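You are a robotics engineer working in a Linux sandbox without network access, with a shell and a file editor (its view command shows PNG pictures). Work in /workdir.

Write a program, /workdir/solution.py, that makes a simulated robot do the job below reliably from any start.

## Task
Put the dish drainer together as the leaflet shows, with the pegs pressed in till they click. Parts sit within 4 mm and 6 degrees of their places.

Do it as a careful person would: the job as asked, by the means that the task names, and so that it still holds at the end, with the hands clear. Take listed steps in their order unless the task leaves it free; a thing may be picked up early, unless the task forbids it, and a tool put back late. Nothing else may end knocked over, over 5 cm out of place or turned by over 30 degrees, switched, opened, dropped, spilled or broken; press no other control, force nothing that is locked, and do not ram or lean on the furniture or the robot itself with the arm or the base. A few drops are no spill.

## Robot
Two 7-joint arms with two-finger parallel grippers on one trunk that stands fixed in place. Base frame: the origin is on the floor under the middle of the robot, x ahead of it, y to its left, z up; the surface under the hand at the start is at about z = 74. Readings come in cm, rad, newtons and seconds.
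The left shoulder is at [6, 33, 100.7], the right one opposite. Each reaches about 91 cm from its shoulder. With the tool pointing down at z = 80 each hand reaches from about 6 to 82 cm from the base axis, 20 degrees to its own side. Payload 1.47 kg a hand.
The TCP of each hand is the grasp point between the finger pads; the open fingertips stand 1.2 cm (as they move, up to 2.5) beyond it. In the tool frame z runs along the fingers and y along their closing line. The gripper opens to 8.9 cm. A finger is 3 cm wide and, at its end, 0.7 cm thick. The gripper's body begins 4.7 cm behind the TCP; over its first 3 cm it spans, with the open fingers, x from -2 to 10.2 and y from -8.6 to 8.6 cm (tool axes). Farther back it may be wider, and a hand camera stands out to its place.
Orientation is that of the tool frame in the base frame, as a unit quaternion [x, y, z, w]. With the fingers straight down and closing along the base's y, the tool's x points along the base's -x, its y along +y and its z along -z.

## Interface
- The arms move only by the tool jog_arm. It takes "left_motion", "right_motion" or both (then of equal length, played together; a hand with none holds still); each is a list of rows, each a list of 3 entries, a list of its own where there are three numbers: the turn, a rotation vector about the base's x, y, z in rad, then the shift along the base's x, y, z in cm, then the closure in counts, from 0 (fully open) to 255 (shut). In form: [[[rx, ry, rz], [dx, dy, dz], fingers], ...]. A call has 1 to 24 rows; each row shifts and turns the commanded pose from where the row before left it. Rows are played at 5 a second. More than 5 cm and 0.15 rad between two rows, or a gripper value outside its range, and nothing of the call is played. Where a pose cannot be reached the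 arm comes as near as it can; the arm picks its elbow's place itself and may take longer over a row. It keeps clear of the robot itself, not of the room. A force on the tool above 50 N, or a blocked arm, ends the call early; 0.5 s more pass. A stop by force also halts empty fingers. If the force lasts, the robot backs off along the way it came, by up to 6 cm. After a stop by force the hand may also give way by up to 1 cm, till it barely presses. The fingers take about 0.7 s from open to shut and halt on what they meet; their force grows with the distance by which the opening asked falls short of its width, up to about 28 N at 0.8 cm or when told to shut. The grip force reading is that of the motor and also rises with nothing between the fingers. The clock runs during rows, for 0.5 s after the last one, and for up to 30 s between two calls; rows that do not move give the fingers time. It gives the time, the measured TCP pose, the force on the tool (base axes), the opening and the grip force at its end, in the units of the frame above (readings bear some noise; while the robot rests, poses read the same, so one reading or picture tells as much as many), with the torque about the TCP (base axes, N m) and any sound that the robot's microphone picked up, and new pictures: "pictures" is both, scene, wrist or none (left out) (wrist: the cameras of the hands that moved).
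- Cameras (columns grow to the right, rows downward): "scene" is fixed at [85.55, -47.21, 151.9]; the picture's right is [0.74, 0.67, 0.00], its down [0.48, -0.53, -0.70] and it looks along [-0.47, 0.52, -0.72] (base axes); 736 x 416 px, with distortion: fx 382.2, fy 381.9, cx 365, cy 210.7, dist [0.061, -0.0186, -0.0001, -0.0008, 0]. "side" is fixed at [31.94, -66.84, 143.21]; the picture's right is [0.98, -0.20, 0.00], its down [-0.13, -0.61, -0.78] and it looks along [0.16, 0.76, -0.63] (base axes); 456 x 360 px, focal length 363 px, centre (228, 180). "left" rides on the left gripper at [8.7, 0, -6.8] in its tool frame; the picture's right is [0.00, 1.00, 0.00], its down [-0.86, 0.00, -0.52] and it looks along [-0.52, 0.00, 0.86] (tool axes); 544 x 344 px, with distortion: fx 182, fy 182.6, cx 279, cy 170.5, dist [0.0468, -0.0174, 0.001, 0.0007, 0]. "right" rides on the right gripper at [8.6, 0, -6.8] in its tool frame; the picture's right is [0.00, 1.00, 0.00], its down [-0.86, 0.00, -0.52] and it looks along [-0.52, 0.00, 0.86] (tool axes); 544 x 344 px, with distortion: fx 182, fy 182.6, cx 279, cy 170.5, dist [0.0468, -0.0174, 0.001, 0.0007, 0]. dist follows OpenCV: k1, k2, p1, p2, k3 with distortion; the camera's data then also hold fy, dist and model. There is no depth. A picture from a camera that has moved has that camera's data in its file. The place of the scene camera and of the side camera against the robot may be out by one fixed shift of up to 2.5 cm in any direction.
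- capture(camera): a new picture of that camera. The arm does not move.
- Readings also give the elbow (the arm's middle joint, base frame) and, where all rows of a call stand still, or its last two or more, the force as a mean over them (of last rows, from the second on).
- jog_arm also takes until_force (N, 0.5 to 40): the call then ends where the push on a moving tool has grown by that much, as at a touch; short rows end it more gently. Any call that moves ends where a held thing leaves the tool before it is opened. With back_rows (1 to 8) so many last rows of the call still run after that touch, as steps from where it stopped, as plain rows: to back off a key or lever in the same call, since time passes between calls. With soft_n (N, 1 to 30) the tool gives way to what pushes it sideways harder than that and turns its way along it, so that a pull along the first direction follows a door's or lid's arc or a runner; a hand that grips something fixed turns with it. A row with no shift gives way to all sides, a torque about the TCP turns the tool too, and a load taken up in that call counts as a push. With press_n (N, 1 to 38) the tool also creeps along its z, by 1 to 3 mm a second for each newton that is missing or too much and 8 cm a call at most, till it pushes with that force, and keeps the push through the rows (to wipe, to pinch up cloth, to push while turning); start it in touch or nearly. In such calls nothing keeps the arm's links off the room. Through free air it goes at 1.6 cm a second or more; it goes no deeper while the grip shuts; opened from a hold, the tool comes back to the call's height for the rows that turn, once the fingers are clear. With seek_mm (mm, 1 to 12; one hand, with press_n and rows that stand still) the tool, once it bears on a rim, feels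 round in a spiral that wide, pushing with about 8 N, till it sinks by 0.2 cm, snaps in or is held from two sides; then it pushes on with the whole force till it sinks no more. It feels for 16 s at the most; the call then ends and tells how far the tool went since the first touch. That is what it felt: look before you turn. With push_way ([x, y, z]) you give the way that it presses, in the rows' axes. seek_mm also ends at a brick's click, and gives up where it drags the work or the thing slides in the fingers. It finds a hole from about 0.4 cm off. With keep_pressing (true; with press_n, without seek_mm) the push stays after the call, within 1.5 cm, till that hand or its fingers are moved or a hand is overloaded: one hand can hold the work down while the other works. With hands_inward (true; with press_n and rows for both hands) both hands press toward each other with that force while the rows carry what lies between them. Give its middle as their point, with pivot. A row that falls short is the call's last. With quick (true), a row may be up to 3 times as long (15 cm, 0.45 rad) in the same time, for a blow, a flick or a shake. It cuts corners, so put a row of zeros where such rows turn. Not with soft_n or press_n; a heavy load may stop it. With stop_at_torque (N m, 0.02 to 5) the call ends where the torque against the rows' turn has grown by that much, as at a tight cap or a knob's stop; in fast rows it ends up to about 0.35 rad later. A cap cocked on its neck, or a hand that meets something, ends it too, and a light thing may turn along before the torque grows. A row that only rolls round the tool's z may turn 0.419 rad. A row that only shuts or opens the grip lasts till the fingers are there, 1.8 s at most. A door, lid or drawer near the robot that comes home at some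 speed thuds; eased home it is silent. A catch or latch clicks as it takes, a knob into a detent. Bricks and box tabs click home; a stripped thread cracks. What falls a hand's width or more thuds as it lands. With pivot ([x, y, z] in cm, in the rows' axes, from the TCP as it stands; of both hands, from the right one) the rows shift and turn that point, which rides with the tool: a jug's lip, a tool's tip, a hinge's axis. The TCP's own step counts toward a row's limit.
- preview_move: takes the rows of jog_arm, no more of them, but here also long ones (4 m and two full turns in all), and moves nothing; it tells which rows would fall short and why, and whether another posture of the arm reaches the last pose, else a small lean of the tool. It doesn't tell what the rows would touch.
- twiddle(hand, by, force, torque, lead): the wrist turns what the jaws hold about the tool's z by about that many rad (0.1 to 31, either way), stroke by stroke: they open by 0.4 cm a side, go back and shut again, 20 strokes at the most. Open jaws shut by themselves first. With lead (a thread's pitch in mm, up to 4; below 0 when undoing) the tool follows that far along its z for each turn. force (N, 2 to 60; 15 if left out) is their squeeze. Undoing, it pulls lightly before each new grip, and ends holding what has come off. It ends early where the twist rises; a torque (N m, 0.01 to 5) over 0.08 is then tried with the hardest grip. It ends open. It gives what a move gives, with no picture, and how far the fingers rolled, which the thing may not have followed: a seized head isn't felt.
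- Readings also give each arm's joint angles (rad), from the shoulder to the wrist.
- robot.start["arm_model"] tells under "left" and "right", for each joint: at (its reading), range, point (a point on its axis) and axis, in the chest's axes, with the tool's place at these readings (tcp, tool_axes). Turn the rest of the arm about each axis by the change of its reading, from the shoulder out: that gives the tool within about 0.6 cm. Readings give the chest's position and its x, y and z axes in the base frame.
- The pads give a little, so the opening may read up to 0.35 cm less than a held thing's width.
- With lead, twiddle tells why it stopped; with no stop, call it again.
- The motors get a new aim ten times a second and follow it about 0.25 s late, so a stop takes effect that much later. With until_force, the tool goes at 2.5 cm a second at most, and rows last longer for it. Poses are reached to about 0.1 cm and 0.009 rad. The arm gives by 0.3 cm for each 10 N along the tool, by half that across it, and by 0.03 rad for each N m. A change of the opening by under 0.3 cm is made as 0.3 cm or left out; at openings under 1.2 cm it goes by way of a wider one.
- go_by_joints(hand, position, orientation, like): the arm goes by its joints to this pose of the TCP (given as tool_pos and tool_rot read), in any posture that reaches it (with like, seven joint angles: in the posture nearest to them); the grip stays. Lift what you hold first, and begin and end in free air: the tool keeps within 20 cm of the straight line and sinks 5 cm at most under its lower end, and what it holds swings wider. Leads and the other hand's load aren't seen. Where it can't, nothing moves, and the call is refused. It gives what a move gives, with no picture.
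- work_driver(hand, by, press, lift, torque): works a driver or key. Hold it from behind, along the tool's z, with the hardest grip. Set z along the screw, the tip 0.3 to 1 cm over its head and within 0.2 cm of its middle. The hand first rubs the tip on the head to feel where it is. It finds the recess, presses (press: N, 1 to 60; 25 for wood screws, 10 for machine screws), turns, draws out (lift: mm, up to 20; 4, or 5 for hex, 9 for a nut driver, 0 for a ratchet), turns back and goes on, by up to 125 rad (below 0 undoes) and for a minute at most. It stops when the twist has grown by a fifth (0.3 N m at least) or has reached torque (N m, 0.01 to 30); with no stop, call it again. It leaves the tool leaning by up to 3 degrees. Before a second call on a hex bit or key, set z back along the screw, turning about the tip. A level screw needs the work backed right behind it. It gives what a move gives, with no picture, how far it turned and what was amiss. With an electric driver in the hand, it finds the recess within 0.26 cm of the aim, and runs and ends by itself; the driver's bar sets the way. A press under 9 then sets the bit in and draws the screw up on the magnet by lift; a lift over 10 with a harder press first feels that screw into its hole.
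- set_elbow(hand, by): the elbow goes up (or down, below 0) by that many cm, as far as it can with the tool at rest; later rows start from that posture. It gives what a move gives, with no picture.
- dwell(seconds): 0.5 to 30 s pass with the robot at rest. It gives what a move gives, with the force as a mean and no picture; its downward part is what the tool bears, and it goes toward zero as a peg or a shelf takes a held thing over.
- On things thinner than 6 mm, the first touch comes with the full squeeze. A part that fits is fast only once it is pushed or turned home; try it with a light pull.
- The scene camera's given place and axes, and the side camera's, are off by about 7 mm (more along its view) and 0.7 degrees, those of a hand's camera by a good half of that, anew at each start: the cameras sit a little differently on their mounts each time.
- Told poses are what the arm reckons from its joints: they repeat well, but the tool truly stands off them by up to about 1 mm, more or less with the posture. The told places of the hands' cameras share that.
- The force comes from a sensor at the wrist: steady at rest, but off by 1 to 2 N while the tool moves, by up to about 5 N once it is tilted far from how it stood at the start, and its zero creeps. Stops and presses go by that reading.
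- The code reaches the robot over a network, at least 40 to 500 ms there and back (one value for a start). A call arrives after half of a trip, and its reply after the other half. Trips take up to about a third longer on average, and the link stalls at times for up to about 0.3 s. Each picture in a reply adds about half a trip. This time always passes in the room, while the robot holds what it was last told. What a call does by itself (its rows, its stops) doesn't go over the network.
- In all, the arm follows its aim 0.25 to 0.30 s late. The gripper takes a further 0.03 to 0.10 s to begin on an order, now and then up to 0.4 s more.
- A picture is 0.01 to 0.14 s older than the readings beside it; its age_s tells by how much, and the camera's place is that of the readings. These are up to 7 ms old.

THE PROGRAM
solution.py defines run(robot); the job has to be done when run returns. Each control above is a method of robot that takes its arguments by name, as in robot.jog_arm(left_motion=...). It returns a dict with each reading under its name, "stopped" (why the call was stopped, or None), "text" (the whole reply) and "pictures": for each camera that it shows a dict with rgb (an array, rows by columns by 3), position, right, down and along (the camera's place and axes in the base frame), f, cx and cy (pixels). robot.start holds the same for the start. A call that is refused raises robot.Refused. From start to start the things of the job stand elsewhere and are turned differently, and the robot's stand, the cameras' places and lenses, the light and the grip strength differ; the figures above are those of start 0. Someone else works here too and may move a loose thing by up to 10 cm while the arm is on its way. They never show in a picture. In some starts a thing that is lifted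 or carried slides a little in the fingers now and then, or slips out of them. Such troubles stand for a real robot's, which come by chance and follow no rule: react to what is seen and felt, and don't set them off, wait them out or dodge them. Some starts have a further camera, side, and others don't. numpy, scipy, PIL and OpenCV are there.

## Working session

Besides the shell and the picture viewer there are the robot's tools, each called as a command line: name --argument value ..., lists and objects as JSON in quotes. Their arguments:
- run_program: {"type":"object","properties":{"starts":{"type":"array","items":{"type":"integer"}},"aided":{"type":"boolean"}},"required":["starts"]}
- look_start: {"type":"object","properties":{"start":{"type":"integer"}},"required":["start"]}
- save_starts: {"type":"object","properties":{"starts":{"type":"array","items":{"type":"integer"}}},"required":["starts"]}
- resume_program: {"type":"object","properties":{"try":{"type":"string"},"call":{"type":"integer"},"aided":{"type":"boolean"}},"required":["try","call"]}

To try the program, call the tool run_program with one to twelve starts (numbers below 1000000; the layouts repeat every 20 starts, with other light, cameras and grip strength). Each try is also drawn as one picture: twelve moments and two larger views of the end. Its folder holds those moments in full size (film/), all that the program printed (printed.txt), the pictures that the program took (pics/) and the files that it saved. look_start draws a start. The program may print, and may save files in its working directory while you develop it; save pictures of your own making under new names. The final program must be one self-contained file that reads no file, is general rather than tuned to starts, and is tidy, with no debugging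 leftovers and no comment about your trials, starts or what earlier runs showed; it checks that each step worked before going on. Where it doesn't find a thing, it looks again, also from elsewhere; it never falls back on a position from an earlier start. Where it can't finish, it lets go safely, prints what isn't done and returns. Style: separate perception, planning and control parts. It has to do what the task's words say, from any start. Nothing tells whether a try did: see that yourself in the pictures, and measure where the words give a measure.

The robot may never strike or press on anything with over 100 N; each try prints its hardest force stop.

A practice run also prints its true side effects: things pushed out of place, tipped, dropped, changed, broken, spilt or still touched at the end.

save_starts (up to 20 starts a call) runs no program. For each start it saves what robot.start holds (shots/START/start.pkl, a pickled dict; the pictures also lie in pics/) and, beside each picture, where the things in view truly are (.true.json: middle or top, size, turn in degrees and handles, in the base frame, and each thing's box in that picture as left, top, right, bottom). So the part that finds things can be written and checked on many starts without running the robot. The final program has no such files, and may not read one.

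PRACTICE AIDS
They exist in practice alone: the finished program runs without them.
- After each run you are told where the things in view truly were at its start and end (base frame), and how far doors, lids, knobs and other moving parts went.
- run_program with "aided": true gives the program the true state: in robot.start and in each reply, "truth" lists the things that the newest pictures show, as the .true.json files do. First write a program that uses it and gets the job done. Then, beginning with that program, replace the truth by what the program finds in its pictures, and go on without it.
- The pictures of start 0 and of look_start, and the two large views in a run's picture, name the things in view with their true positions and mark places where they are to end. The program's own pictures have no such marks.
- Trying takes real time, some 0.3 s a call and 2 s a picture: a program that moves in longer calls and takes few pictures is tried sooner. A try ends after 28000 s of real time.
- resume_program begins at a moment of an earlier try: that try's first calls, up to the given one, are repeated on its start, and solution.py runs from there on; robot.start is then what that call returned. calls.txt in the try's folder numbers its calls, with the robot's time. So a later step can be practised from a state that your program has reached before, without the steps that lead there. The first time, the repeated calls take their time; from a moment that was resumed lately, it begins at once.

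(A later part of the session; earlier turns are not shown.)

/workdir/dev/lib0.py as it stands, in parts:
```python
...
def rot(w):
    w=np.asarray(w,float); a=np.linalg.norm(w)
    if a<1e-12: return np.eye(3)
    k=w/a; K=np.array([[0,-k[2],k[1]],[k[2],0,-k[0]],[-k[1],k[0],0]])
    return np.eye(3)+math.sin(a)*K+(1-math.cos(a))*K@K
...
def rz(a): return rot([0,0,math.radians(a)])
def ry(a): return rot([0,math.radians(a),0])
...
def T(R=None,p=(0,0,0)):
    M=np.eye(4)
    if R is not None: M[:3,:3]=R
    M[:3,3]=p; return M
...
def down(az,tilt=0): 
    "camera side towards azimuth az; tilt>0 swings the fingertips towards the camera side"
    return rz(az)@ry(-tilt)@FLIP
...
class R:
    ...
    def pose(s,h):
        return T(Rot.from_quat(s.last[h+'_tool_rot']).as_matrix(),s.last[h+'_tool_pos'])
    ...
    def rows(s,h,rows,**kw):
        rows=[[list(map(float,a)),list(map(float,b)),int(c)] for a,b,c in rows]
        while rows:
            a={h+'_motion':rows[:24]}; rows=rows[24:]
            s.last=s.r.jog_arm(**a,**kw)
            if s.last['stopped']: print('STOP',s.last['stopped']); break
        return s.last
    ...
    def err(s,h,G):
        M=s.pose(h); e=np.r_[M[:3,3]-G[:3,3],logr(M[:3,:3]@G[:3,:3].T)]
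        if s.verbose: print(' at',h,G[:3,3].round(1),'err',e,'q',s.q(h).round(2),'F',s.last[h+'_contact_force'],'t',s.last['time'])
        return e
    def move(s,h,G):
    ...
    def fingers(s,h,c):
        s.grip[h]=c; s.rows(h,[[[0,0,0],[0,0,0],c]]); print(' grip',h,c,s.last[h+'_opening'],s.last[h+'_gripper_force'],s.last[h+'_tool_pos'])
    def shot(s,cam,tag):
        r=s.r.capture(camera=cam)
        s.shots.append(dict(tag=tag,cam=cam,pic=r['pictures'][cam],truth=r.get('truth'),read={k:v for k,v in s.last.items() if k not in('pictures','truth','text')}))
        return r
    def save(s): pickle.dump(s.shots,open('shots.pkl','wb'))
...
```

run_program --starts '[0]' --aided true

```text
start 0: the program ran to its end; ended at 146 s after 97 calls; force stops 0; side effects: none; picture: runs/003_start0/film.png
truly, at the start (base frame, cm): drainer base middle [45.8, 7.8, 75.6], turned -165.0 degrees; tall hoop middle [57.4, 53.1, 79.8], turned -96.0 degrees; tall hoop middle [55.9, 38.2, 79.8], turned -96.0 degrees; tall hoop middle [41.6, 47.2, 79.8], turned -96.0 degrees; tall hoop middle [40.8, 39.7, 79.8], turned -96.0 degrees; low hoop middle [56.7, 45.6, 78.1], turned -96.0 degrees; low hoop middle [42.3, 54.7, 78.1], turned -96.0 degrees; cutlery cup middle [35.3, -16.4, 79.6], turned 44.0 degrees; cup divider middle [40.5, -30.7, 80.5], turned -87.0 degrees; drain spout middle [53.1, -31.5, 76.0], turned 34.0 degrees; glass peg middle [60.8, -16.2, 80.8], turned 93.0 degrees; glass peg middle [61.1, -22.7, 80.8], turned 93.0 degrees; glass peg middle [61.5, -29.2, 80.8], turned 93.0 degrees; cutlery cup board middle [50.2, -24.7, 75.7], turned -87.0 degrees; leaflet middle [78.6, 6.0, 87.3], turned -87.0 degrees; hoop board middle [49.1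, 46.4, 75.6], turned -96.0 degrees
truly, at the end (base frame, cm): drainer base middle [45.8, 7.8, 75.6], turned -165.0 degrees; tall hoop middle [57.4, 53.1, 79.8], turned -96.0 degrees; tall hoop middle [55.9, 38.2, 79.8], turned -96.0 degrees; tall hoop middle [41.6, 47.2, 79.8], turned -96.0 degrees; tall hoop middle [40.8, 39.7, 79.8], turned -96.0 degrees; low hoop middle [56.7, 45.6, 78.1], turned -96.0 degrees; low hoop middle [42.3, 54.7, 78.1], turned -96.0 degrees; cutlery cup middle [35.3, -16.4, 79.6], turned 44.0 degrees; cup divider middle [40.5, -30.7, 80.5], turned -87.0 degrees; drain spout middle [53.1, -31.5, 76.0], turned 34.0 degrees; glass peg middle [60.8, -16.2, 80.8], turned 93.0 degrees; glass peg middle [61.1, -22.7, 80.8], turned 93.0 degrees; glass peg middle [61.5, -29.2, 80.8], turned 93.0 degrees; cutlery cup board middle [50.2, -24.7, 75.7], turned -87.0 degrees; pepperoni pizza slice middle [51.5, -55.0, 76.0], turned -87.0 degrees; olive pizza slice middle [60.0, -55.0, 76.0], turned -90.0 degrees
07, 105.02]
 grip left 120 4.69 0.1 [40.04, 15.07, 105.02]
 grip left 180 2.58 0.1 [40.05, 15.07, 105.02]
 grip left 230 0.82 0.0 [40.05, 15.07, 105.02]
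 grip left 255 0.0 22.8 [40.05, 15.07, 105.02]
 grip left 0 8.87 0.0 [40.05, 15.07, 105.02]
 at left [ 35.  40. 105.] err [ 0.07   0.04  -0.01   0.001  0.004  0.003] q [ 0.3  -0.68 -0.39  2.34 -0.24  1.45  1.6 ] F [0.1, 0.0, 0.0] t 108.0
 at right [ 35. -20. 103.] err [-0.08  -0.06  -0.07  -0.002  0.001  0.002] q [ 0.29 -0.56  0.1   2.37  0.06  1.33 -1.98] F [-0.2, -0.1, 0.3] t 110.7
 at right [ 39.8 -21.   90.5] err [ 0.086 -0.037 -0.039  0.001 -0.    -0.004] q [ 0.29 -0.18 -0.09  2.41  0.25  1.07 -2.26] F [0.3, -0.3, 0.0] t 112.3
 at right [ 38.1 -19.3  92.3] err [-0.04   0.058  0.045  0.002 -0.003  0.006] q [ 0.32 -0.38  0.12  2.56 -0.02  0.94 -1.9 ] F [-0.2, 0.0, 0.3] t 113.7
 at right [ 31.1 -20.5  91. ] err [-0.006 -0.021  0.083  0.001 -0.002 -0.004] q [ 0.13 -0.83  0.31  2.9   0.39  0.9  -0.62] F [-0.7, -0.2, 0.2] t 116.9
 at right [ 32.9 -18.7  92.6] err [ 0.041 -0.04  -0.051  0.003  0.006 -0.001] q [ 0.01 -0.44  0.46  2.52  0.16  1.18 -0.42] F [0.3, 0.3, 0.1] t 118.5
 at right [ 32.5 -13.5  92.3] err [-0.06   0.002  0.015 -0.001  0.002 -0.003] q [-0.23 -0.58  0.76  2.55  0.51  1.12  0.99] F [0.1, 0.1, 0.1] t 121.7
 at right [ 38.2 -13.6  92.3] err [-0.018 -0.02   0.035 -0.     0.001 -0.001] q [-0.65 -0.68  1.07  2.46  0.7   1.1   2.35] F [-0.7, -0.1, 0.0] t 124.9
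 at right [ 40. -25. 103.] err [-0.07  -0.02  -0.03   0.004  0.001  0.003] q [-0.75 -0.66  0.75  2.26  0.44  1.41  2.18] F [-0.1, 0.2, 0.2] t 127.3
 at right [ 55.8 -29.7  90.3] err [-0.013 -0.039  0.055 -0.006  0.001  0.003] q [-0.7   0.45  0.94  1.82 -0.45  1.27  2.95] F [0.3, 0.2, 0.2] t 130.0
 at right [ 49.5 -34.   90. ] err [-0.059  0.036 -0.056 -0.001 -0.001  0.003] q [-1.11 -0.31  1.01  2.48  0.77  0.7   1.89] F [-1.1, -0.4, 0.3] t 132.4
 at right [ 54.2 -33.1  90.6] err [ 0.172  0.049  0.045 -0.003  0.003 -0.002] q [-0.94  0.3   0.96  1.99 -0.13  1.08  1.05] F [-0.1, 0.0, 0.1] t 135.8
 at right [ 53.6 -31.2  90.7] err [-0.081  0.125  0.055  0.001  0.004 -0.001] q [-1.1   0.37  1.25  2.03 -0.43  1.1  -0.23] F [-0.4, 0.0, 0.2] t 139.0
 at right [ 55.6 -35.2  90. ] err [ 0.009 -0.052 -0.022  0.006 -0.005  0.001] q [-1.23  0.91  1.44  1.82 -0.66  1.36 -1.77] F [0.0, 0.2, -0.1] t 142.4
 at right [ 50.  -26.9  89.6] err [ 0.059 -0.019 -0.05  -0.006 -0.    -0.007] q [-1.3   0.48  1.71  2.32 -1.05  1.12 -1.14] F [-0.5, 0.5, 0.5] t 146.2
```

```bash
cd /workdir; head -62 runs/003_start0/printed.txt | cut -c1-170; cat > dev/mont.py <<'E'
import pickle,cv2,numpy as np,sys
def montage(ims,n,out,labels=None):
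    H=max(i.shape[0] for i in ims);W=max(i.shape[1] for i in ims)
    o=np.zeros((H*((len(ims)+n-1)//n),W*n,3),np.uint8)
    for k,i in enumerate(ims):
        i=np.ascontiguousarray(i)
        if labels: cv2.putText(i,str(labels[k]),(3,14),0,0.5,(255,255,0),1)
        o[(k//n)*H:(k//n)*H+i.shape[0],(k%n)*W:(k%n)*W+i.shape[1]]=i
    cv2.imwrite(out,o[...,::-1])
if __name__=='__main__':
    sh=pickle.load(open(sys.argv[1]+'/shots.pkl','rb'))
    sel=[s for s in sh if any(s['tag'].startswith(p) for p in sys.argv[2].split(','))]
    n=int(sys.argv[3]); sc=float(sys.argv[4]); crop=list(map(int,sys.argv[5].split(','))) if len(sys.argv)>5 else [0,0,9999,9999]
    montage([cv2.resize(s['pic']['rgb'][crop[1]:crop[3],crop[0]:crop[2]],None,fx=sc,fy=sc,interpolation=cv2.INTER_CUBIC) for s in sel],n,'/tmp/a.png',[s['tag'] for s in sel])
E
python3 dev/mont.py runs/003_start0 notch,basec_0 3 2.6 190,50,370,210
```

```text
 at right [ 35. -25. 105.] err [-0.04 -0.01  0.    0.    0.    0.  ] q [ 0.42 -0.62 -0.11  2.35 -0.06  1.41 -2.8 ] F [-0.1, 0.0, 0.0] t 2.4
 at left [ 40.  20. 105.] err [-0.03   0.01  -0.02   0.003 -0.     0.   ] q [ 0.37 -0.39 -0.    2.19 -0.    1.35  1.94] F [-0.1, -0.1, 0.1] t 8.1
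 at left [ 42.  18. 103.] err [-0.02  -0.02   0.02  -0.003  0.006  0.003] q [ 0.38 -0.3   0.01  2.16  0.01  1.28  1.96] F [-0.1, -0.1, 0.2] t 8.9
 at left [ 42.  18. 103.] err [ 0.08  -0.04   0.03   0.004 -0.001  0.001] q [ 0.38 -0.3   0.01  2.16  0.    1.27  1.96] F [-0.1, -0.2, 0.0] t 9.8
 at left [ 42.  18. 103.] err [ 0.01   0.08   0.02  -0.003 -0.008 -0.007] q [ 0.38 -0.31  0.01  2.17  0.    1.26  1.95] F [-0.2, -0.1, 0.2] t 10.6
 at left [ 42.  18. 103.] err [-0.05  -0.01  -0.08  -0.004  0.004  0.003] q [ 0.38 -0.3   0.01  2.17  0.01  1.28  1.96] F [0.1, -0.2, 0.2] t 11.4
 at left [ 42.  18. 103.] err [ 0.01  -0.07   0.03   0.003 -0.003  0.003] q [ 0.38 -0.3   0.02  2.17  0.    1.27  1.97] F [0.2, -0.1, 0.1] t 12.3
 at left [ 42.  18. 103.] err [ 0.07  -0.01   0.     0.003 -0.003  0.003] q [ 0.38 -0.3   0.01  2.16  0.    1.27  1.96] F [0.0, -0.2, 0.0] t 13.1
 at left [ 42.  18. 103.] err [ 0.07  -0.02   0.     0.003 -0.003  0.003] q [ 0.38 -0.3   0.01  2.16  0.    1.27  1.96] F [0.0, -0.2, 0.1] t 14.0
 at left [ 42.  18. 103.] err [ 0.07  -0.02   0.     0.003 -0.003  0.003] q [ 0.38 -0.3   0.01  2.16  0.    1.27  1.96] F [0.0, -0.2, 0.0] t 14.8
 at left [ 42.  18. 103.] err [ 0.07  -0.02   0.     0.003 -0.003  0.003] q [ 0.38 -0.3   0.02  2.16  0.    1.27  1.96] F [-0.1, -0.3, 0.1] t 15.7
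 at left [ 42.  18. 103.] err [ 0.07  -0.02   0.     0.003 -0.003  0.003] q [ 0.38 -0.3   0.01  2.16  0.    1.27  1.96] F [0.0, -0.2, 0.0] t 16.5
 at left [ 42.  18. 103.] err [ 0.08  -0.04  -0.01   0.008  0.003  0.003] q [ 0.38 -0.29  0.02  2.15 -0.    1.28  1.97] F [0.0, -0.1, 0.1] t 17.4
 at left [ 42.  18. 103.] err [ 0.08  -0.03   0.     0.008  0.003  0.003] q [ 0.38 -0.29  0.02  2.15 -0.    1.28  1.97] F [0.0, -0.1, 0.1] t 18.2
time: 18.2
left_tool_pos: [42.08, 17.97, 103.0]
left_tool_rot: [0.706, 0.708, 0.002, -0.004]
left_contact_force: [0.0, -0.1, 0.1]
left_wrist_torque: [-0.01, 0.01, 0.01]
left_opening: 8.87
left_gripper_force: 0.1
left_joint angles: [0.379, -0.291, 0.017, 2.155, -0.002, 1.283, 1.969]
left_elbow: [2.79, 34.2, 130.3]
right_tool_pos: [35.0, -24.99, 105.08]
right_tool_rot: [-0.001, 1.0, 0.0, 0.0]
right_contact_force: [-0.2, -0.1, 0.2]
right_wrist_torque: [0.01, -0.03, 0.0]
right_opening: 8.87
right_gripper_force: 0.1
right_joint angles: [0.419, -0.618, -0.112, 2.347, -0.065, 1.41, -2.803]
right_elbow: [-5.39, -38.7, 127.6]
left joints allow a turn about the tool's z of: [5.236, -1.222]
chest position: [-0.0, 0.01, 100.69]
chest axes: [[1.0, 0.0, 0.0], [0.0, 1.0, 0.0], [0.0, 0.0, 1.0]]
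 at left [47.5  7.5 91.1] err [ 0.215  0.112  0.065  0.005  0.005 -0.   ] q [ 0.5   0.19  0.04  1.95  0.03  1.1  -2.8 ] F [0.2, 0.0, 0.0] t 26.9
 at left [46.6  6.3 91.1] err [-0.21   0.015  0.035 -0.002  0.001  0.001] q [ 1.02  0.19 -0.44  1.97  0.04  1.09  2.65] F [0.4, -0.3, -0.3] t 36.5
 at left [45.2  6.2 91.1] err [ 0.005 -0.011  0.115 -0.002  0.003 -0.005] q [ 0.98  0.1  -0.35  2.08 -0.07  0.99  1.89] F [0.0, -0.2, -0.2] t 38.7
 at left [44.2  7.2 91.1] err [ 0.089  0.065 -0.015 -0.002 -0.003 -0.001] q [ 0.93 -0.   -0.31  2.23 -0.12  0.85  1.05] F [-0.5, -0.5, -0.1] t 41.0
 at left [44.3  8.6 91.1] err [-0.045 -0.03  -0.035  0.002 -0.004  0.001] q [ 0.9  -0.06 -0.32  2.3  -0.04  0.79  0.07] F [-0.5, -0.1, 0.2] t 43.2
 at left [45.5  9.5 91.1] err [-0.058 -0.035  0.015  0.002  0.001 -0.002] q [ 0.86 -0.01 -0.35  2.24  0.1   0.85 -0.95] F [-0.1, 0.0, 0.2] t 45.4
 at left [46.9  9.1 91.1] err [0.    0.033 0.005 0.003 0.003 0.004] q [ 0.8   0.1  -0.32  2.09  0.16  0.99 -1.87] F [0.3, 0.1, 0.6] t 47.6
 at left [47.5  7.8 91.1] err [-0.    -0.02   0.045 -0.002 -0.003 -0.002] q [ 0.74  0.18 -0.23  1.98  0.1   1.08 -2.68] F [0.2, 0.0, 0.3] t 49.8
 at left [55.9  9.9 85.6] err [ 0.099  0.049 -0.055  0.002  0.005 -0.002] q [ 0.7   0.42 -0.3   1.83  0.16  0.93 -2.82] F [0.1, -0.1, 0.6] t 51.2
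 at left [53.9 12.2 85.6] err [-0.09   0.022 -0.015 -0.001 -0.003  0.002] q [ 0.89  0.34 -0.52  1.99  0.24  0.86 -1.51] F [0.2, -0.1, 0.2] t 54.2
 at left [38.1  8.1 85.6] err [-0.023 -0.013 -0.025 -0.001 -0.001  0.003] q [ 1.09 -0.05 -0.43  2.45 -0.01  0.73 -0.9 ] F [0.2, -0.1, 0.1] t 56.0
 at left [35.7  5.7 85.6] err [-0.079 -0.069 -0.035 -0.008  0.001  0.002] q [ 1.03 -0.06 -0.28  2.46 -0.03  0.72  0.77] F [0.1, 0.0, 0.2] t 59.1
 at left [38.1  3.4 85.6] err [-0.013 -0.016 -0.055 -0.     0.006  0.   ] q [ 0.99  0.07 -0.24  2.31  0.01  0.78  2.31] F [-0.2, 0.1, 0.1] t 62.4
 at left [53.9  7.5 85.6] err [-0.01   0.027  0.045  0.004  0.003 -0.002] q [ 0.78  0.39 -0.31  1.88  0.13  0.91  2.15] F [0.0, -0.4, 0.0] t 64.1
 at left [31.4  8.8 83.7] err [-0.017 -0.005 -0.14  -0.002 -0.008  0.002] q [ 0.83 -0.25 -0.06  2.79 -0.14  0.45 -2.78] F [-0.5, 0.0, 0.1] t 73.8
 at left [31.2  4.3 81.7] err [ 0.182  0.093 -0.162  0.007  0.006  0.   ] q [ 0.74  0.22  0.18  2.22 -0.2   1.06  2.89] F [0.6, -0.7, -0.7] t 83.5
 at left [30.1  8.6 83.8] err [-0.025 -0.045 -0.061 -0.005 -0.005 -0.003] q [ 0.7  -0.31  0.09  2.84  0.38  0.41  2.27] F [-0.5, 0.0, 0.5] t 85.4
 at left [28.6  9.4 83.8] err [-0.08  -0.026  0.059 -0.002 -0.002  0.001] q [ 0.82 -0.16 -0.13  2.61  0.24  0.85  0.79] F [1.0, 0.1, 0.1] t 88.7
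 at left [29.3 11.5 83.7] err [ 0.052  0.003 -0.02   0.002 -0.002 -0.003] q [ 0.97 -0.19 -0.19  2.64 -0.16  0.84 -0.41] F [0.5, -0.2, -0.5] t 91.8
 at left [ 40.  15. 105.] err [ 0.04   0.06   0.03  -0.003  0.     0.007] q [ 0.48 -0.32  0.    2.13  0.    1.33  2.06] F [0.0, -0.1, -0.3] t 97.0
 grip left 0 8.87 0.1 [40.04, 15.07, 105.02]
 grip left 60 6.8 0.0 [40.05, 15.07, 105.02]
 grip left 120 4.69 0.1 [40.04, 15.07, 105.02]
 grip left 180 2.58 0.1 [40.05, 15.07, 105.02]
 grip left 230 0.82 0.0 [40.05, 15.07, 105.02]
 grip left 255 0.0 22.8 [40.05, 15.07, 105.02]
 grip left 0 8.87 0.0 [40.05, 15.07, 105.02]
 at left [ 35.  40. 105.] err [ 0.07   0.04  -0.01   0.001  0.004  0.003] q [ 0.3  -0.68 -0.39  2.34 -0.24  1.45  1.6 ] F [0.1, 0.0, 0.0] t 108.0
```

View /tmp/a.png

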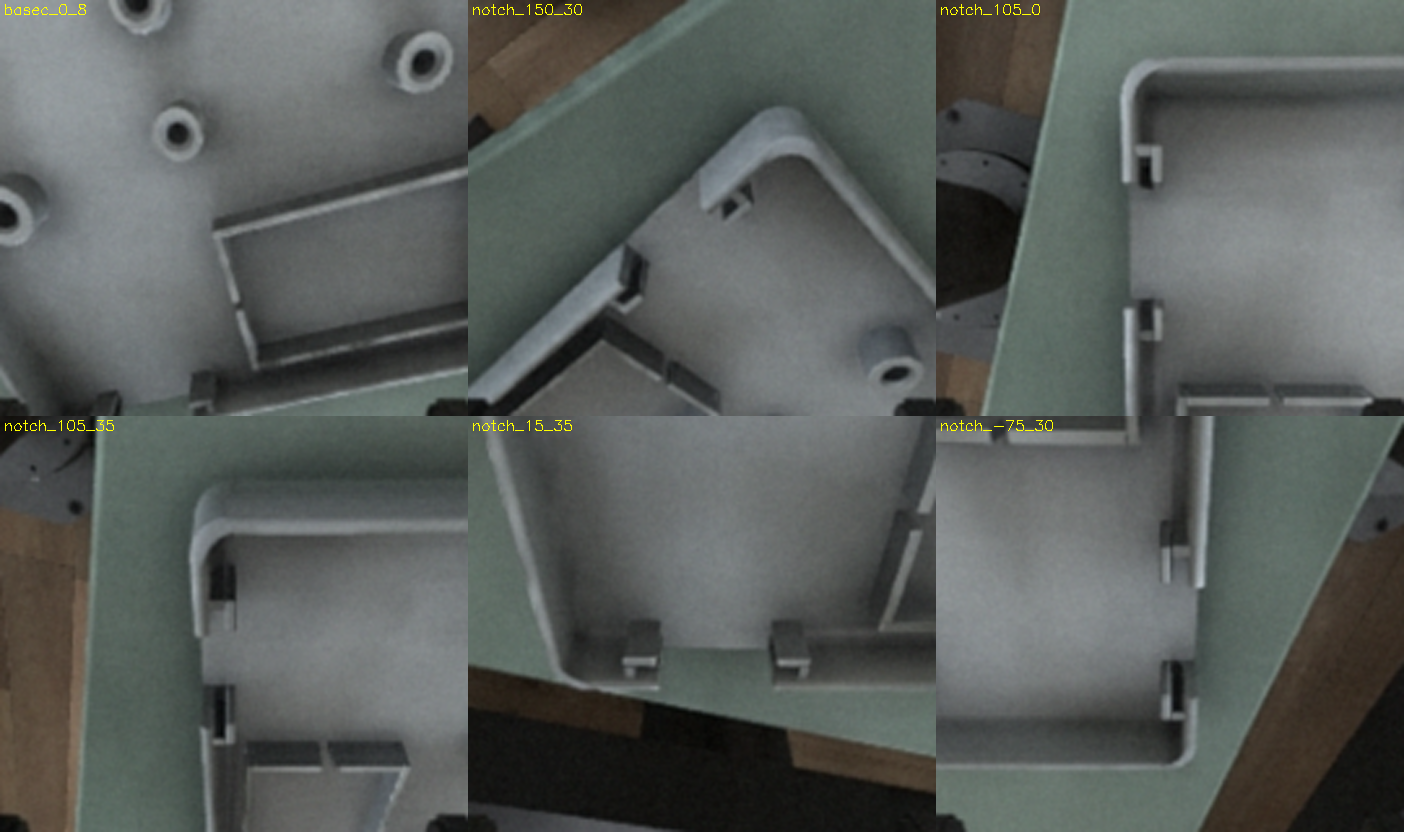

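```bash
cd /workdir; python3 dev/mont.py runs/003_start0 cup 3 2.2 175,20,385,250; cp /tmp/a.png /tmp/b.png;  python3 dev/mont.py runs/003_start0 spout 3 5 234,98,324,178
```

```text
(no output)
```

View /tmp/b.png

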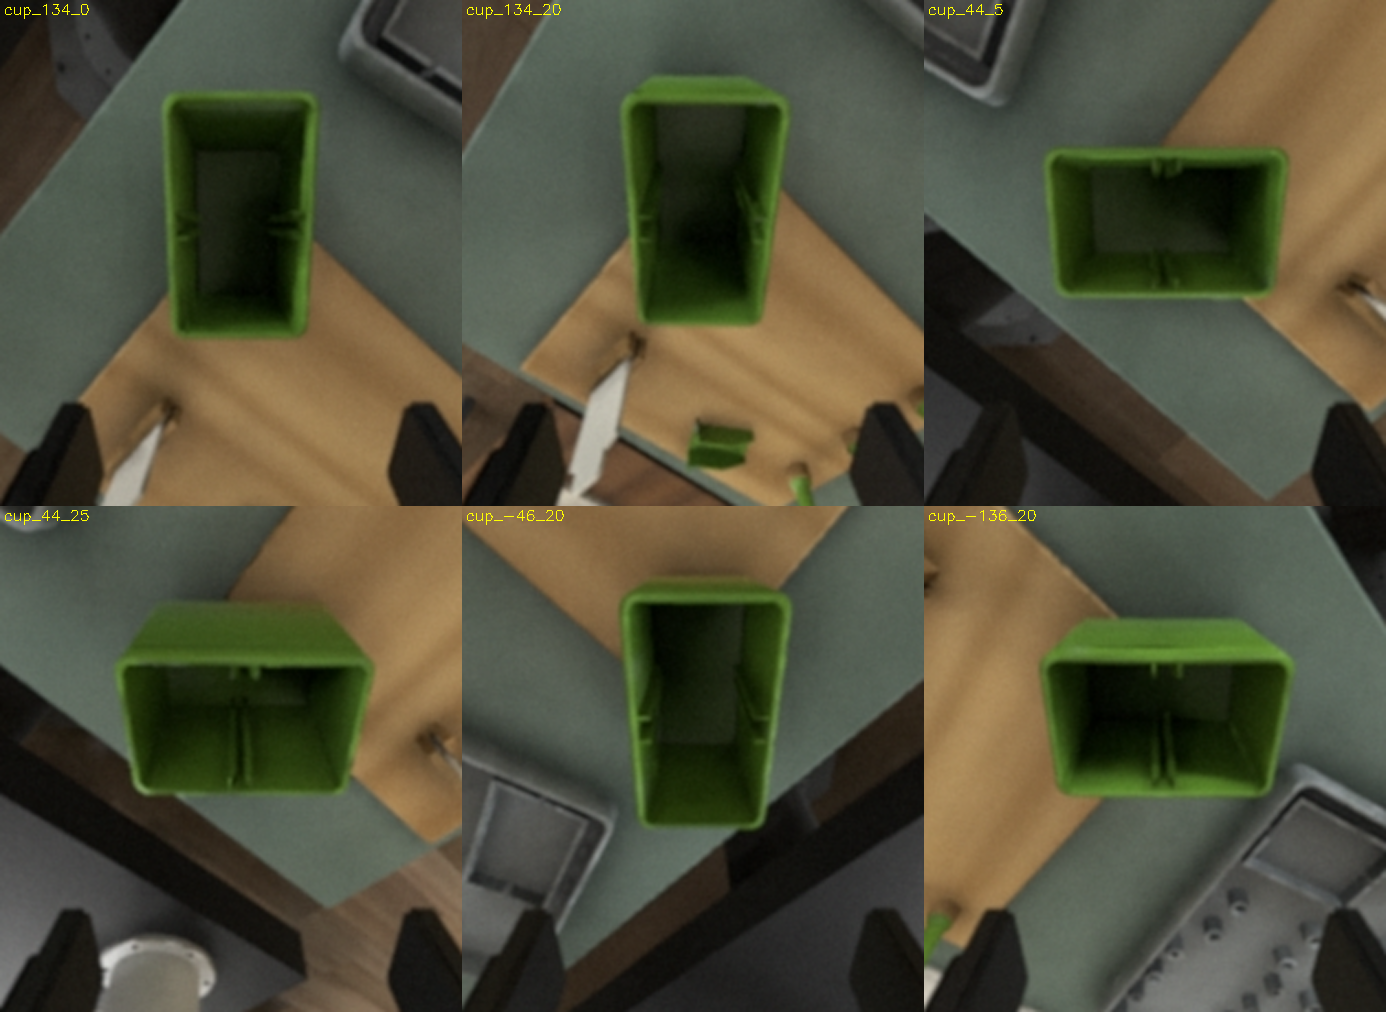

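View /tmp/a.png

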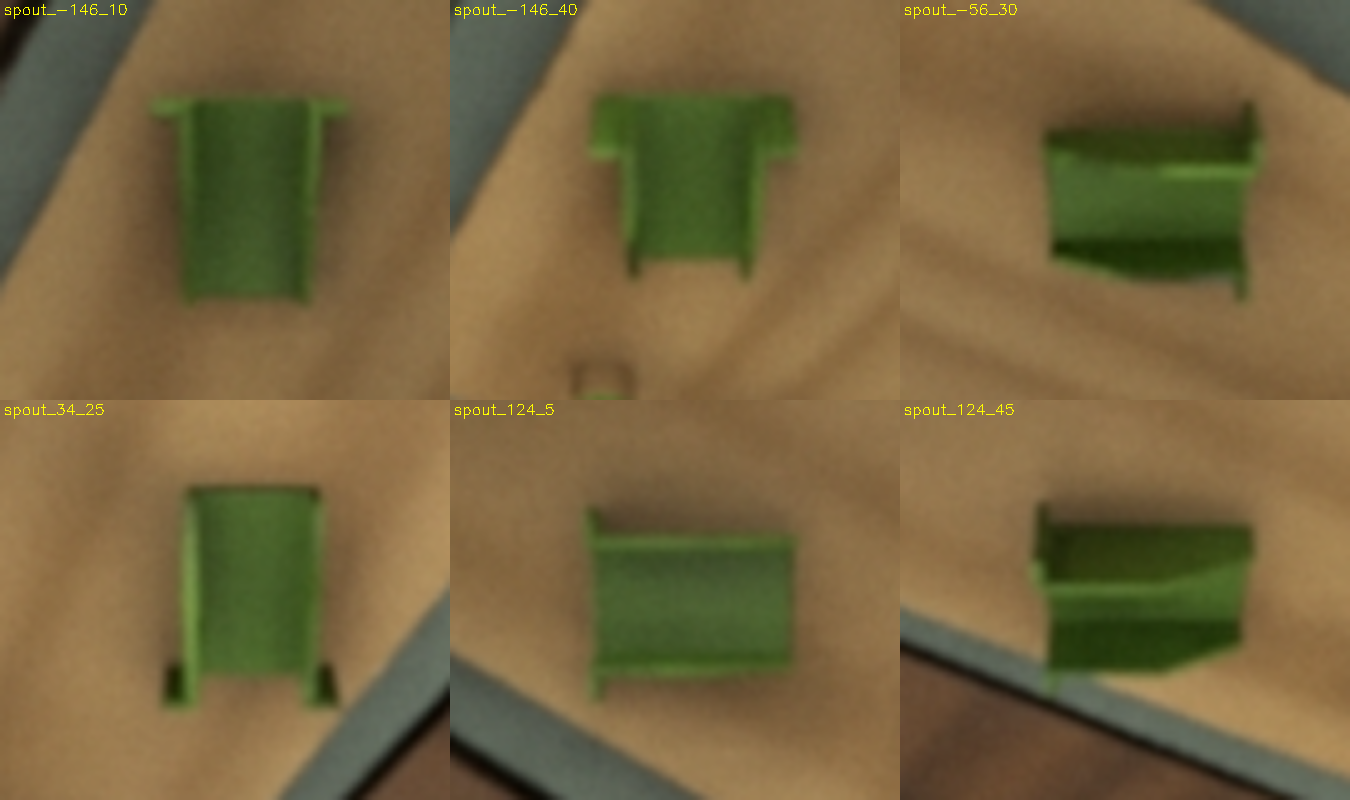

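```bash
cd /workdir; cat > dev/ba0.py <<'E'
import sys; sys.path.insert(0,'dev')
from lib0 import *
import cv2
from scipy.optimize import least_squares
from scipy import ndimage as ndi
from mont import montage
sh=pickle.load(open('runs/003_start0/shots.pkl','rb'))
def camT(p): return T(Rot.from_matrix(np.c_[p['right'],p['down'],p['along']]).as_matrix(),p['position'])
def proj(p,C,X):
    x=(X-C[:3,3])@C[:3,:3]; u=x[:,0]/x[:,2]; v=x[:,1]/x[:,2]; k1,k2,p1,p2,k3=p['dist']; r=u*u+v*v; g=1+k1*r+k2*r*r
    return np.c_[p['f']*(u*g+2*p1*u*v+p2*(r+2*u*u))+p['cx'],p['fy']*(v*g+p1*(r+2*v*v)+2*p2*u*v)+p['cy']]
H=np.array([[x,y,76.6-74] for x in(-13.7,-10.1,-6.5,-2.9) for y in (8.3,-2.8)]+[[x,y,2.6] for x in(0.7,4.3) for y in(6.6,-1.1)]+[[x,-7.5,2.6] for x in(-11.7,-3.3,5.2)])
views=[s for s in sh if s['tag'].startswith('base')]
def D(x): return T(rot(x[:3]),x[3:6])
B0=T(rz(-165),[45.8,7.8,74])
def tf(M,X): return X@M[:3,:3].T+M[:3,3]
def detect(s,uv,rad):
    g=ndi.gaussian_filter(s['pic']['rgb'].astype(float).mean(2),1.0); out=[]
    G=ndi.gaussian_filter(g,1.5); ring=ndi.gaussian_filter(g,4)
    for (u,v) in uv:
        if not(15<u<530 and 15<v<195): out.append([np.nan]*2); continue
        u0,v0=int(u)-rad,int(v)-rad; w=(G-ring)[v0:v0+2*rad+1,u0:u0+2*rad+1]; j,i=np.unravel_index(w.argmin(),w.shape); cu,cv=u0+i,v0+j
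        for it in range(5):
            yy,xx=np.mgrid[int(cv)-8:int(cv)+9,int(cu)-8:int(cu)+9]; pat=g[yy.clip(0,343),xx.clip(0,543)]; r=np.hypot(xx-cu,yy-cv)
            lo=pat[r<2].min(); hi=np.percentile(pat[r<7],80); w=np.clip((lo+0.6*(hi-lo)-pat),0,0.35*(hi-lo))*(r<6)
            cu,cv=(w*xx).sum()/w.sum(),(w*yy).sum()/w.sum()
        out.append([cu,cv])
    return np.array(out)
if __name__=='__main__':
  x=np.r_[np.zeros(6),H.ravel()]
  for rad in (9,5,3):
    obs=[detect(s,proj(s['pic'],camT(s['pic'])@D(x),tf(B0,x[6:].reshape(-1,3))),rad) for s in views]
    def res(x): return np.concatenate([np.nan_to_num(proj(s['pic'],camT(s['pic'])@D(x),tf(B0,x[6:].reshape(-1,3)))-o).ravel() for s,o in zip(views,obs)])
    r=least_squares(res,x,loss='soft_l1',f_scale=0.5); x=r.x; e=r.fun[r.fun!=0]; print(len(e),np.median(abs(e)),e.std(),x[:6])
  print(x[6:].reshape(-1,3))
  for s,o in zip(views,obs):
    e=proj(s['pic'],camT(s['pic'])@D(x),tf(B0,x[6:].reshape(-1,3)))-o; print(s['tag'],np.isfinite(e[:,0]).sum(),np.nanmedian(e,0),np.nanstd(e,0))
  pickle.dump(x,open('/tmp/ba0.pkl','wb'))
  ims=[]
  for k in (0,3,9):
    s=views[k]
    for u,v in obs[k][np.isfinite(obs[k][:,0])][[0,2,4,-3,-2,-1]]:
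        ims.append(cv2.warpAffine(s['pic']['rgb'],np.array([[6,0,100-6*u],[0,6,100-6*v]]),(200,200),flags=cv2.INTER_CUBIC))
  montage(ims,6,'/tmp/a.png')
E
python3 dev/ba0.py
```

```text
302 0.16357055947835875 1.098446773589554 [-0.002  0.005 -0.003  0.083  0.394 -0.295]
304 0.16338207097056312 1.262135467260129 [-0.003  0.005 -0.003  0.088  0.337 -0.22 ]
304 0.16237747358711374 1.1831676199514418 [-0.003  0.005 -0.003  0.088  0.333 -0.215]
[[-13.384   8.747   2.973]
 [-13.453  -2.252   2.849]
 [ -9.82    8.74    2.9  ]
 [ -9.831  -2.262   2.866]
 [ -6.221   8.744   2.887]
 [ -6.232  -2.259   2.845]
 [ -2.615   8.741   2.888]
 [ -2.631  -2.261   2.85 ]
 [  0.976   7.042   2.836]
 [  0.979  -0.564   2.86 ]
 [  4.58    7.042   2.774]
 [  4.574  -0.569   2.83 ]
 [-11.496  -7.196   2.771]
 [ -2.939  -7.158   2.848]
 [  5.539  -7.136   2.889]]
base_170 11 [ 0.023 -0.05 ] [0.903 0.636]
base_120 11 [0.179 0.124] [1.043 1.349]
base_70 14 [ 0.168 -0.155] [0.307 1.371]
base_20 12 [-0.159 -0.08 ] [0.568 1.744]
base_-30 12 [-0.179  0.05 ] [0.178 0.169]
base_-80 15 [0.133 0.016] [0.226 0.121]
base_-130 12 [ 0.136 -0.059] [0.731 1.468]
base_-180 10 [ 0.104 -0.064] [0.521 1.621]
basec_-180_-8 10 [-0.068  0.067] [0.441 0.214]
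basec_-100_-8 10 [-0.07  -0.004] [0.195 0.109]
basec_-90_8 9 [ 0.096 -0.173] [0.131 0.084]
basec_0_8 5 [0.07  0.081] [6.032 0.272]
basec_90_8 12 [-0.009 -0.064] [0.392 0.269]
basec_100_-8 9 [-0.131  0.158] [0.312 0.252]
```

View /tmp/a.png

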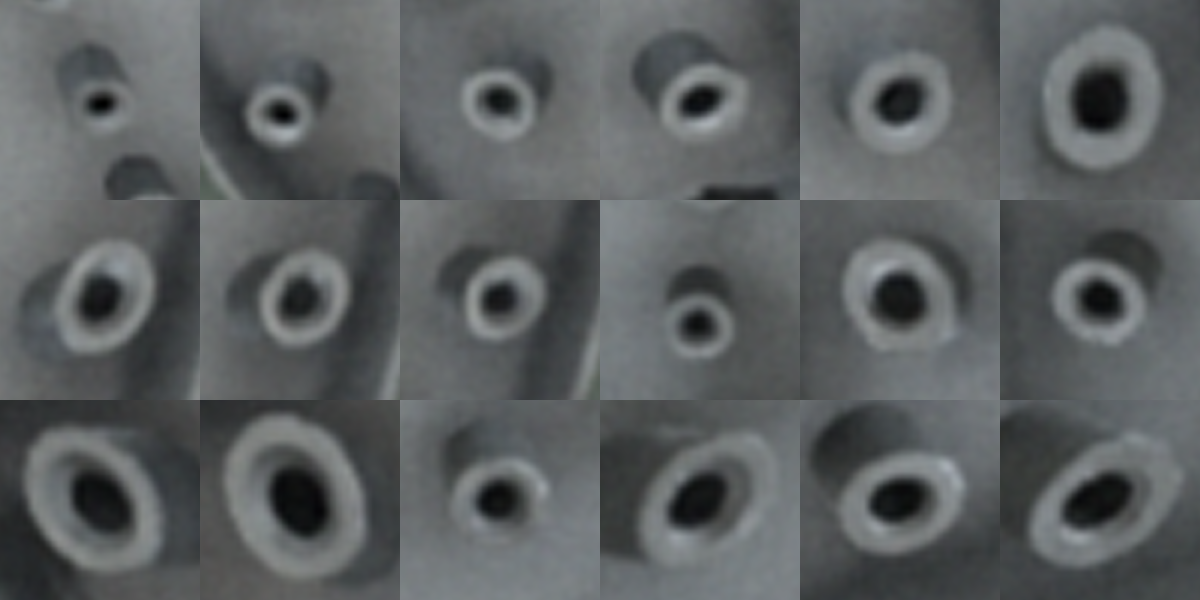

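```bash
cd /workdir; cat dev/lib0.py > solution.py; cat >> solution.py <<'E'
def run(robot):
    b=R(robot); tr=robot.start['truth']; h='right'
    b.move('left',T(down(90),[35,40,105]))
    G=T(down(0),[45,-8,104]); b.move(h,G); b.verbose=False
    def seq(name,n,w,d,k=1,**kw):
        print(name); M0=b.pose(h); C=M0.copy()
        for i in range(n):
            b.rows(h,[[w,d,0]]*k,**kw); C=T(rot(np.array(w)*k)@C[:3,:3],C[:3,3]+np.array(d)*k)
            e=b.err(h,C); print('  ',e[:3].round(2),(e[3:]*1000).round(0),b.last['time'])
    seq('z.3',10,[0,0,0],[0,0,-.3])
    seq('x.04',8,[0,0,0],[.04,0,0])
    seq('x.07',8,[0,0,0],[.07,0,0])
    seq('zero',3,[0,0,0],[0,0,0])
    seq('z.3 until',8,[0,0,0],[0,0,-.3],until_force=4)
    seq('z.1x10',6,[0,0,0],[0,0,.1],k=10)
    seq('z.04x10',6,[0,0,0],[0,0,.04],k=10)
    seq('z.3 soft',6,[0,0,0],[0,0,-.3],soft_n=2)
    seq('press',4,[0,0,0],[0,0,0],press_n=3)
    b.verbose=True
    L=T(down(180),[42,25,100])
    b.move('left',T(down(90)@ry(0),[42,28,100]))
    # the left camera looks at the right gripper from the side
    b.move('left',T(down(90,-45),[42,8,97]))
    for az in (0,90,-90):
        b.move(h,T(down(az),[42,-12,95]))
        for g in ((0,120,235) if az==0 else (0,)):
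            b.fingers(h,g); b.shot('left',f'grip_{az}_{g}'); b.shot('side',f'gs_{az}_{g}')
    b.save()
E
```

```text
(no output)
```

run_program --starts '[0]' --aided true

```text
start 0: the program ran to its end; ended at 108 s after 82 calls; force stops 0; side effects: none; picture: runs/004_start0/film.png
truly, at the start (base frame, cm): drainer base middle [45.8, 7.8, 75.6], turned -165.0 degrees; tall hoop middle [57.4, 53.1, 79.8], turned -96.0 degrees; tall hoop middle [55.9, 38.2, 79.8], turned -96.0 degrees; tall hoop middle [41.6, 47.2, 79.8], turned -96.0 degrees; tall hoop middle [40.8, 39.7, 79.8], turned -96.0 degrees; low hoop middle [56.7, 45.6, 78.1], turned -96.0 degrees; low hoop middle [42.3, 54.7, 78.1], turned -96.0 degrees; cutlery cup middle [35.3, -16.4, 79.6], turned 44.0 degrees; cup divider middle [40.5, -30.7, 80.5], turned -87.0 degrees; drain spout middle [53.1, -31.5, 76.0], turned 34.0 degrees; glass peg middle [60.8, -16.2, 80.8], turned 93.0 degrees; glass peg middle [61.1, -22.7, 80.8], turned 93.0 degrees; glass peg middle [61.5, -29.2, 80.8], turned 93.0 degrees; cutlery cup board middle [50.2, -24.7, 75.7], turned -87.0 degrees; leaflet middle [78.6, 6.0, 87.3], turned -87.0 degrees; hoop board middle [49.1, 46.4, 75.6], turned -96.0 degrees
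truly, at the end (base frame, cm): drainer base middle [45.8, 7.8, 75.6], turned -165.0 degrees; tall hoop middle [57.4, 53.1, 79.8], turned -96.0 degrees; tall hoop middle [55.9, 38.2, 79.8], turned -96.0 degrees; tall hoop middle [41.6, 47.2, 79.8], turned -96.0 degrees; tall hoop middle [40.8, 39.7, 79.8], turned -96.0 degrees; low hoop middle [56.7, 45.6, 78.1], turned -96.0 degrees; low hoop middle [42.3, 54.7, 78.1], turned -96.0 degrees; cutlery cup middle [35.3, -16.4, 79.6], turned 44.0 degrees; cup divider middle [40.5, -30.7, 80.5], turned -87.0 degrees; drain spout middle [53.1, -31.5, 76.0], turned 34.0 degrees; glass peg middle [60.8, -16.2, 80.8], turned 93.0 degrees; glass peg middle [61.1, -22.7, 80.8], turned 93.0 degrees; glass peg middle [61.5, -29.2, 80.8], turned 93.0 degrees; cutlery cup board middle [50.2, -24.7, 75.7], turned -87.0 degrees; leaflet middle [78.6, 6.0, 87.3], turned -87.0 degrees; hoop board middle [49.1, 46.4, 75.6], turned -96.0 degrees
0.1   0.  ] [-0.  0.  2.] 30.9
   [0.01 0.08 0.01] [0. 0. 0.] 31.7
   [-0.07  0.08  0.02] [-0.  0.  2.] 32.6
   [0.03 0.07 0.02] [0. 0. 0.] 33.4
   [-0.05  0.08  0.03] [-0.  0.  2.] 34.3
   [0.   0.05 0.01] [0. 0. 0.] 35.1
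   [-0.08  0.06  0.02] [-0.  0.  2.] 36.0
zero
   [0. 0. 0.] [0. 0. 0.] 36.8
   [0. 0. 0.] [0. 0. 0.] 37.7
   [0. 0. 0.] [0. 0. 0.] 38.5
z.3 until
   [0.06 0.04 0.05] [0. 0. 0.] 39.4
   [0.08 0.01 0.04] [0. 0. 0.] 40.2
   [0.07 0.02 0.  ] [0. 0. 0.] 41.1
   [0.08 0.04 0.01] [0. 0. 0.] 41.9
   [ 0.1   0.05 -0.01] [0. 0. 0.] 42.8
   [ 0.1   0.02 -0.04] [0. 0. 0.] 43.6
   [0.09 0.04 0.05] [0. 0. 0.] 44.5
   [0.12 0.02 0.03] [0. 0. 0.] 45.3
z.1x10
   [-0.04 -0.02 -0.04] [0. 0. 0.] 48.0
   [-0.06 -0.01  0.02] [0. 0. 0.] 50.6
   [-0.04 -0.05  0.01] [0. 0. 0.] 53.2
   [-0.04 -0.04 -0.03] [0. 0. 0.] 55.9
   [-0.07 -0.04  0.01] [0. 0. 0.] 58.6
   [-0.06 -0.04 -0.03] [0. 0. 0.] 61.2
z.04x10
   [0.04 0.01 0.03] [0. 0. 0.] 63.9
   [0.05 0.02 0.03] [0. 0. 0.] 66.5
   [0.05 0.   0.02] [0. 0. 0.] 69.1
   [0.07 0.02 0.05] [0. 0. 0.] 71.8
   [ 0.05  0.02 -0.04] [0. 0. 0.] 74.4
   [ 0.05  0.   -0.04] [0. 0. 0.] 77.1
z.3 soft
   [-0.01  0.    0.06] [0. 0. 0.] 77.9
   [0.01 0.01 0.03] [0. 0. 0.] 78.8
   [-0.01  0.    0.06] [0. 0. 0.] 79.6
   [-0.01  0.02  0.03] [0. 0. 0.] 80.5
   [0.02 0.   0.07] [0. 0. 0.] 81.3
   [0.03 0.02 0.05] [0. 0. 0.] 82.2
press
   [-0.01  0.   -0.13] [0. 0. 0.] 83.0
   [-0.03 -0.02 -0.23] [0. 0. 0.] 83.9
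   [-0.01 -0.02 -0.36] [0. 0. 0.] 84.8
   [-0.02 -0.01 -0.45] [0. 0. 0.] 85.6
 at left [ 42.  28. 100.] err [ 0.01   0.07  -0.04  -0.    -0.006  0.   ] q [ 0.06 -0.38  0.06  2.33  0.03  1.19  1.68] F [-0.1, 0.0, -0.1] t 87.9
 at left [42.  8. 97.] err [-0.04  -0.15   0.06   0.    -0.001  0.002] q [ 0.32 -0.24 -0.    2.45  1.    0.93  1.26] F [-1.2, 1.4, 1.6] t 91.0
 at right [ 42. -12.  95.] err [-0.04  -0.07   0.01  -0.002 -0.002 -0.002] q [ 0.4  -0.16  0.13  2.26  0.02  1.03  0.51] F [-0.1, -0.3, 0.3] t 92.2
 grip right 0 8.87 0.1 [41.96, -12.05, 95.02]
 grip right 120 4.62 0.0 [41.96, -12.06, 95.02]
 grip right 235 0.71 0.2 [41.96, -12.06, 95.02]
 at right [ 42. -12.  95.] err [-0.02   0.06   0.01   0.003 -0.006 -0.001] q [ 0.5  -0.16  0.03  2.26  0.    1.03 -1.04] F [-0.2, -0.1, 0.2] t 99.4
 grip right 0 8.87 0.1 [41.99, -11.94, 95.01]
 at right [ 42. -12.  95.] err [-0.04   0.1   -0.03  -0.001 -0.004 -0.   ] q [ 0.25 -0.16  0.27  2.26  0.05  1.03  2.06] F [-0.3, -0.2, 0.1] t 106.6
 grip right 0 8.87 0.1 [41.96, -11.91, 94.96]
```

```bash
cd /workdir; sed -n 3,24p runs/004_start0/printed.txt | cut -c1-170; python3 dev/mont.py runs/004_start0 grip 3 1.7 150,0,420,260; cp /tmp/a.png /tmp/b.png;python3 dev/mont.py runs/004_start0 gs 5 1.7 150,60,310,280
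```

```text
z.3
   [ 0.01 -0.02 -0.02] [ 2. -2. -2.] 14.8
   [ 0.01 -0.02 -0.07] [ 2. -2.  0.] 15.6
   [ 0.   -0.02 -0.07] [ 2. -2.  0.] 16.5
   [-0.02 -0.01 -0.08] [ 2. -2.  0.] 17.3
   [ 0.   -0.03 -0.11] [ 2. -2.  0.] 18.2
   [ 0.02 -0.02 -0.12] [ 2. -2.  0.] 19.0
   [-0.01 -0.04 -0.07] [ 2. -2.  0.] 19.9
   [-0.02 -0.07 -0.06] [ 2. -2.  0.] 20.7
   [-0.02 -0.08 -0.11] [ 2. -2.  0.] 21.6
   [-0.01 -0.06 -0.13] [ 2. -2. -2.] 22.4
x.04
   [-0.04  0.    0.02] [0. 0. 0.] 23.2
   [0.03 0.06 0.01] [-0.  0.  2.] 24.1
   [-0.01  0.06  0.01] [0. 0. 0.] 24.9
   [-0.01 -0.02  0.03] [0. 0. 0.] 25.8
   [-0.05 -0.01  0.02] [-0.  0.  2.] 26.6
   [-0.03  0.06  0.01] [-0.  0.  2.] 27.5
   [-0.07  0.06  0.01] [-0.  0.  2.] 28.3
   [-0.01 -0.04  0.02] [0. 0. 0.] 29.2
x.07
   [ 0.02  0.11 -0.01] [-0.  0.  2.] 30.0
```

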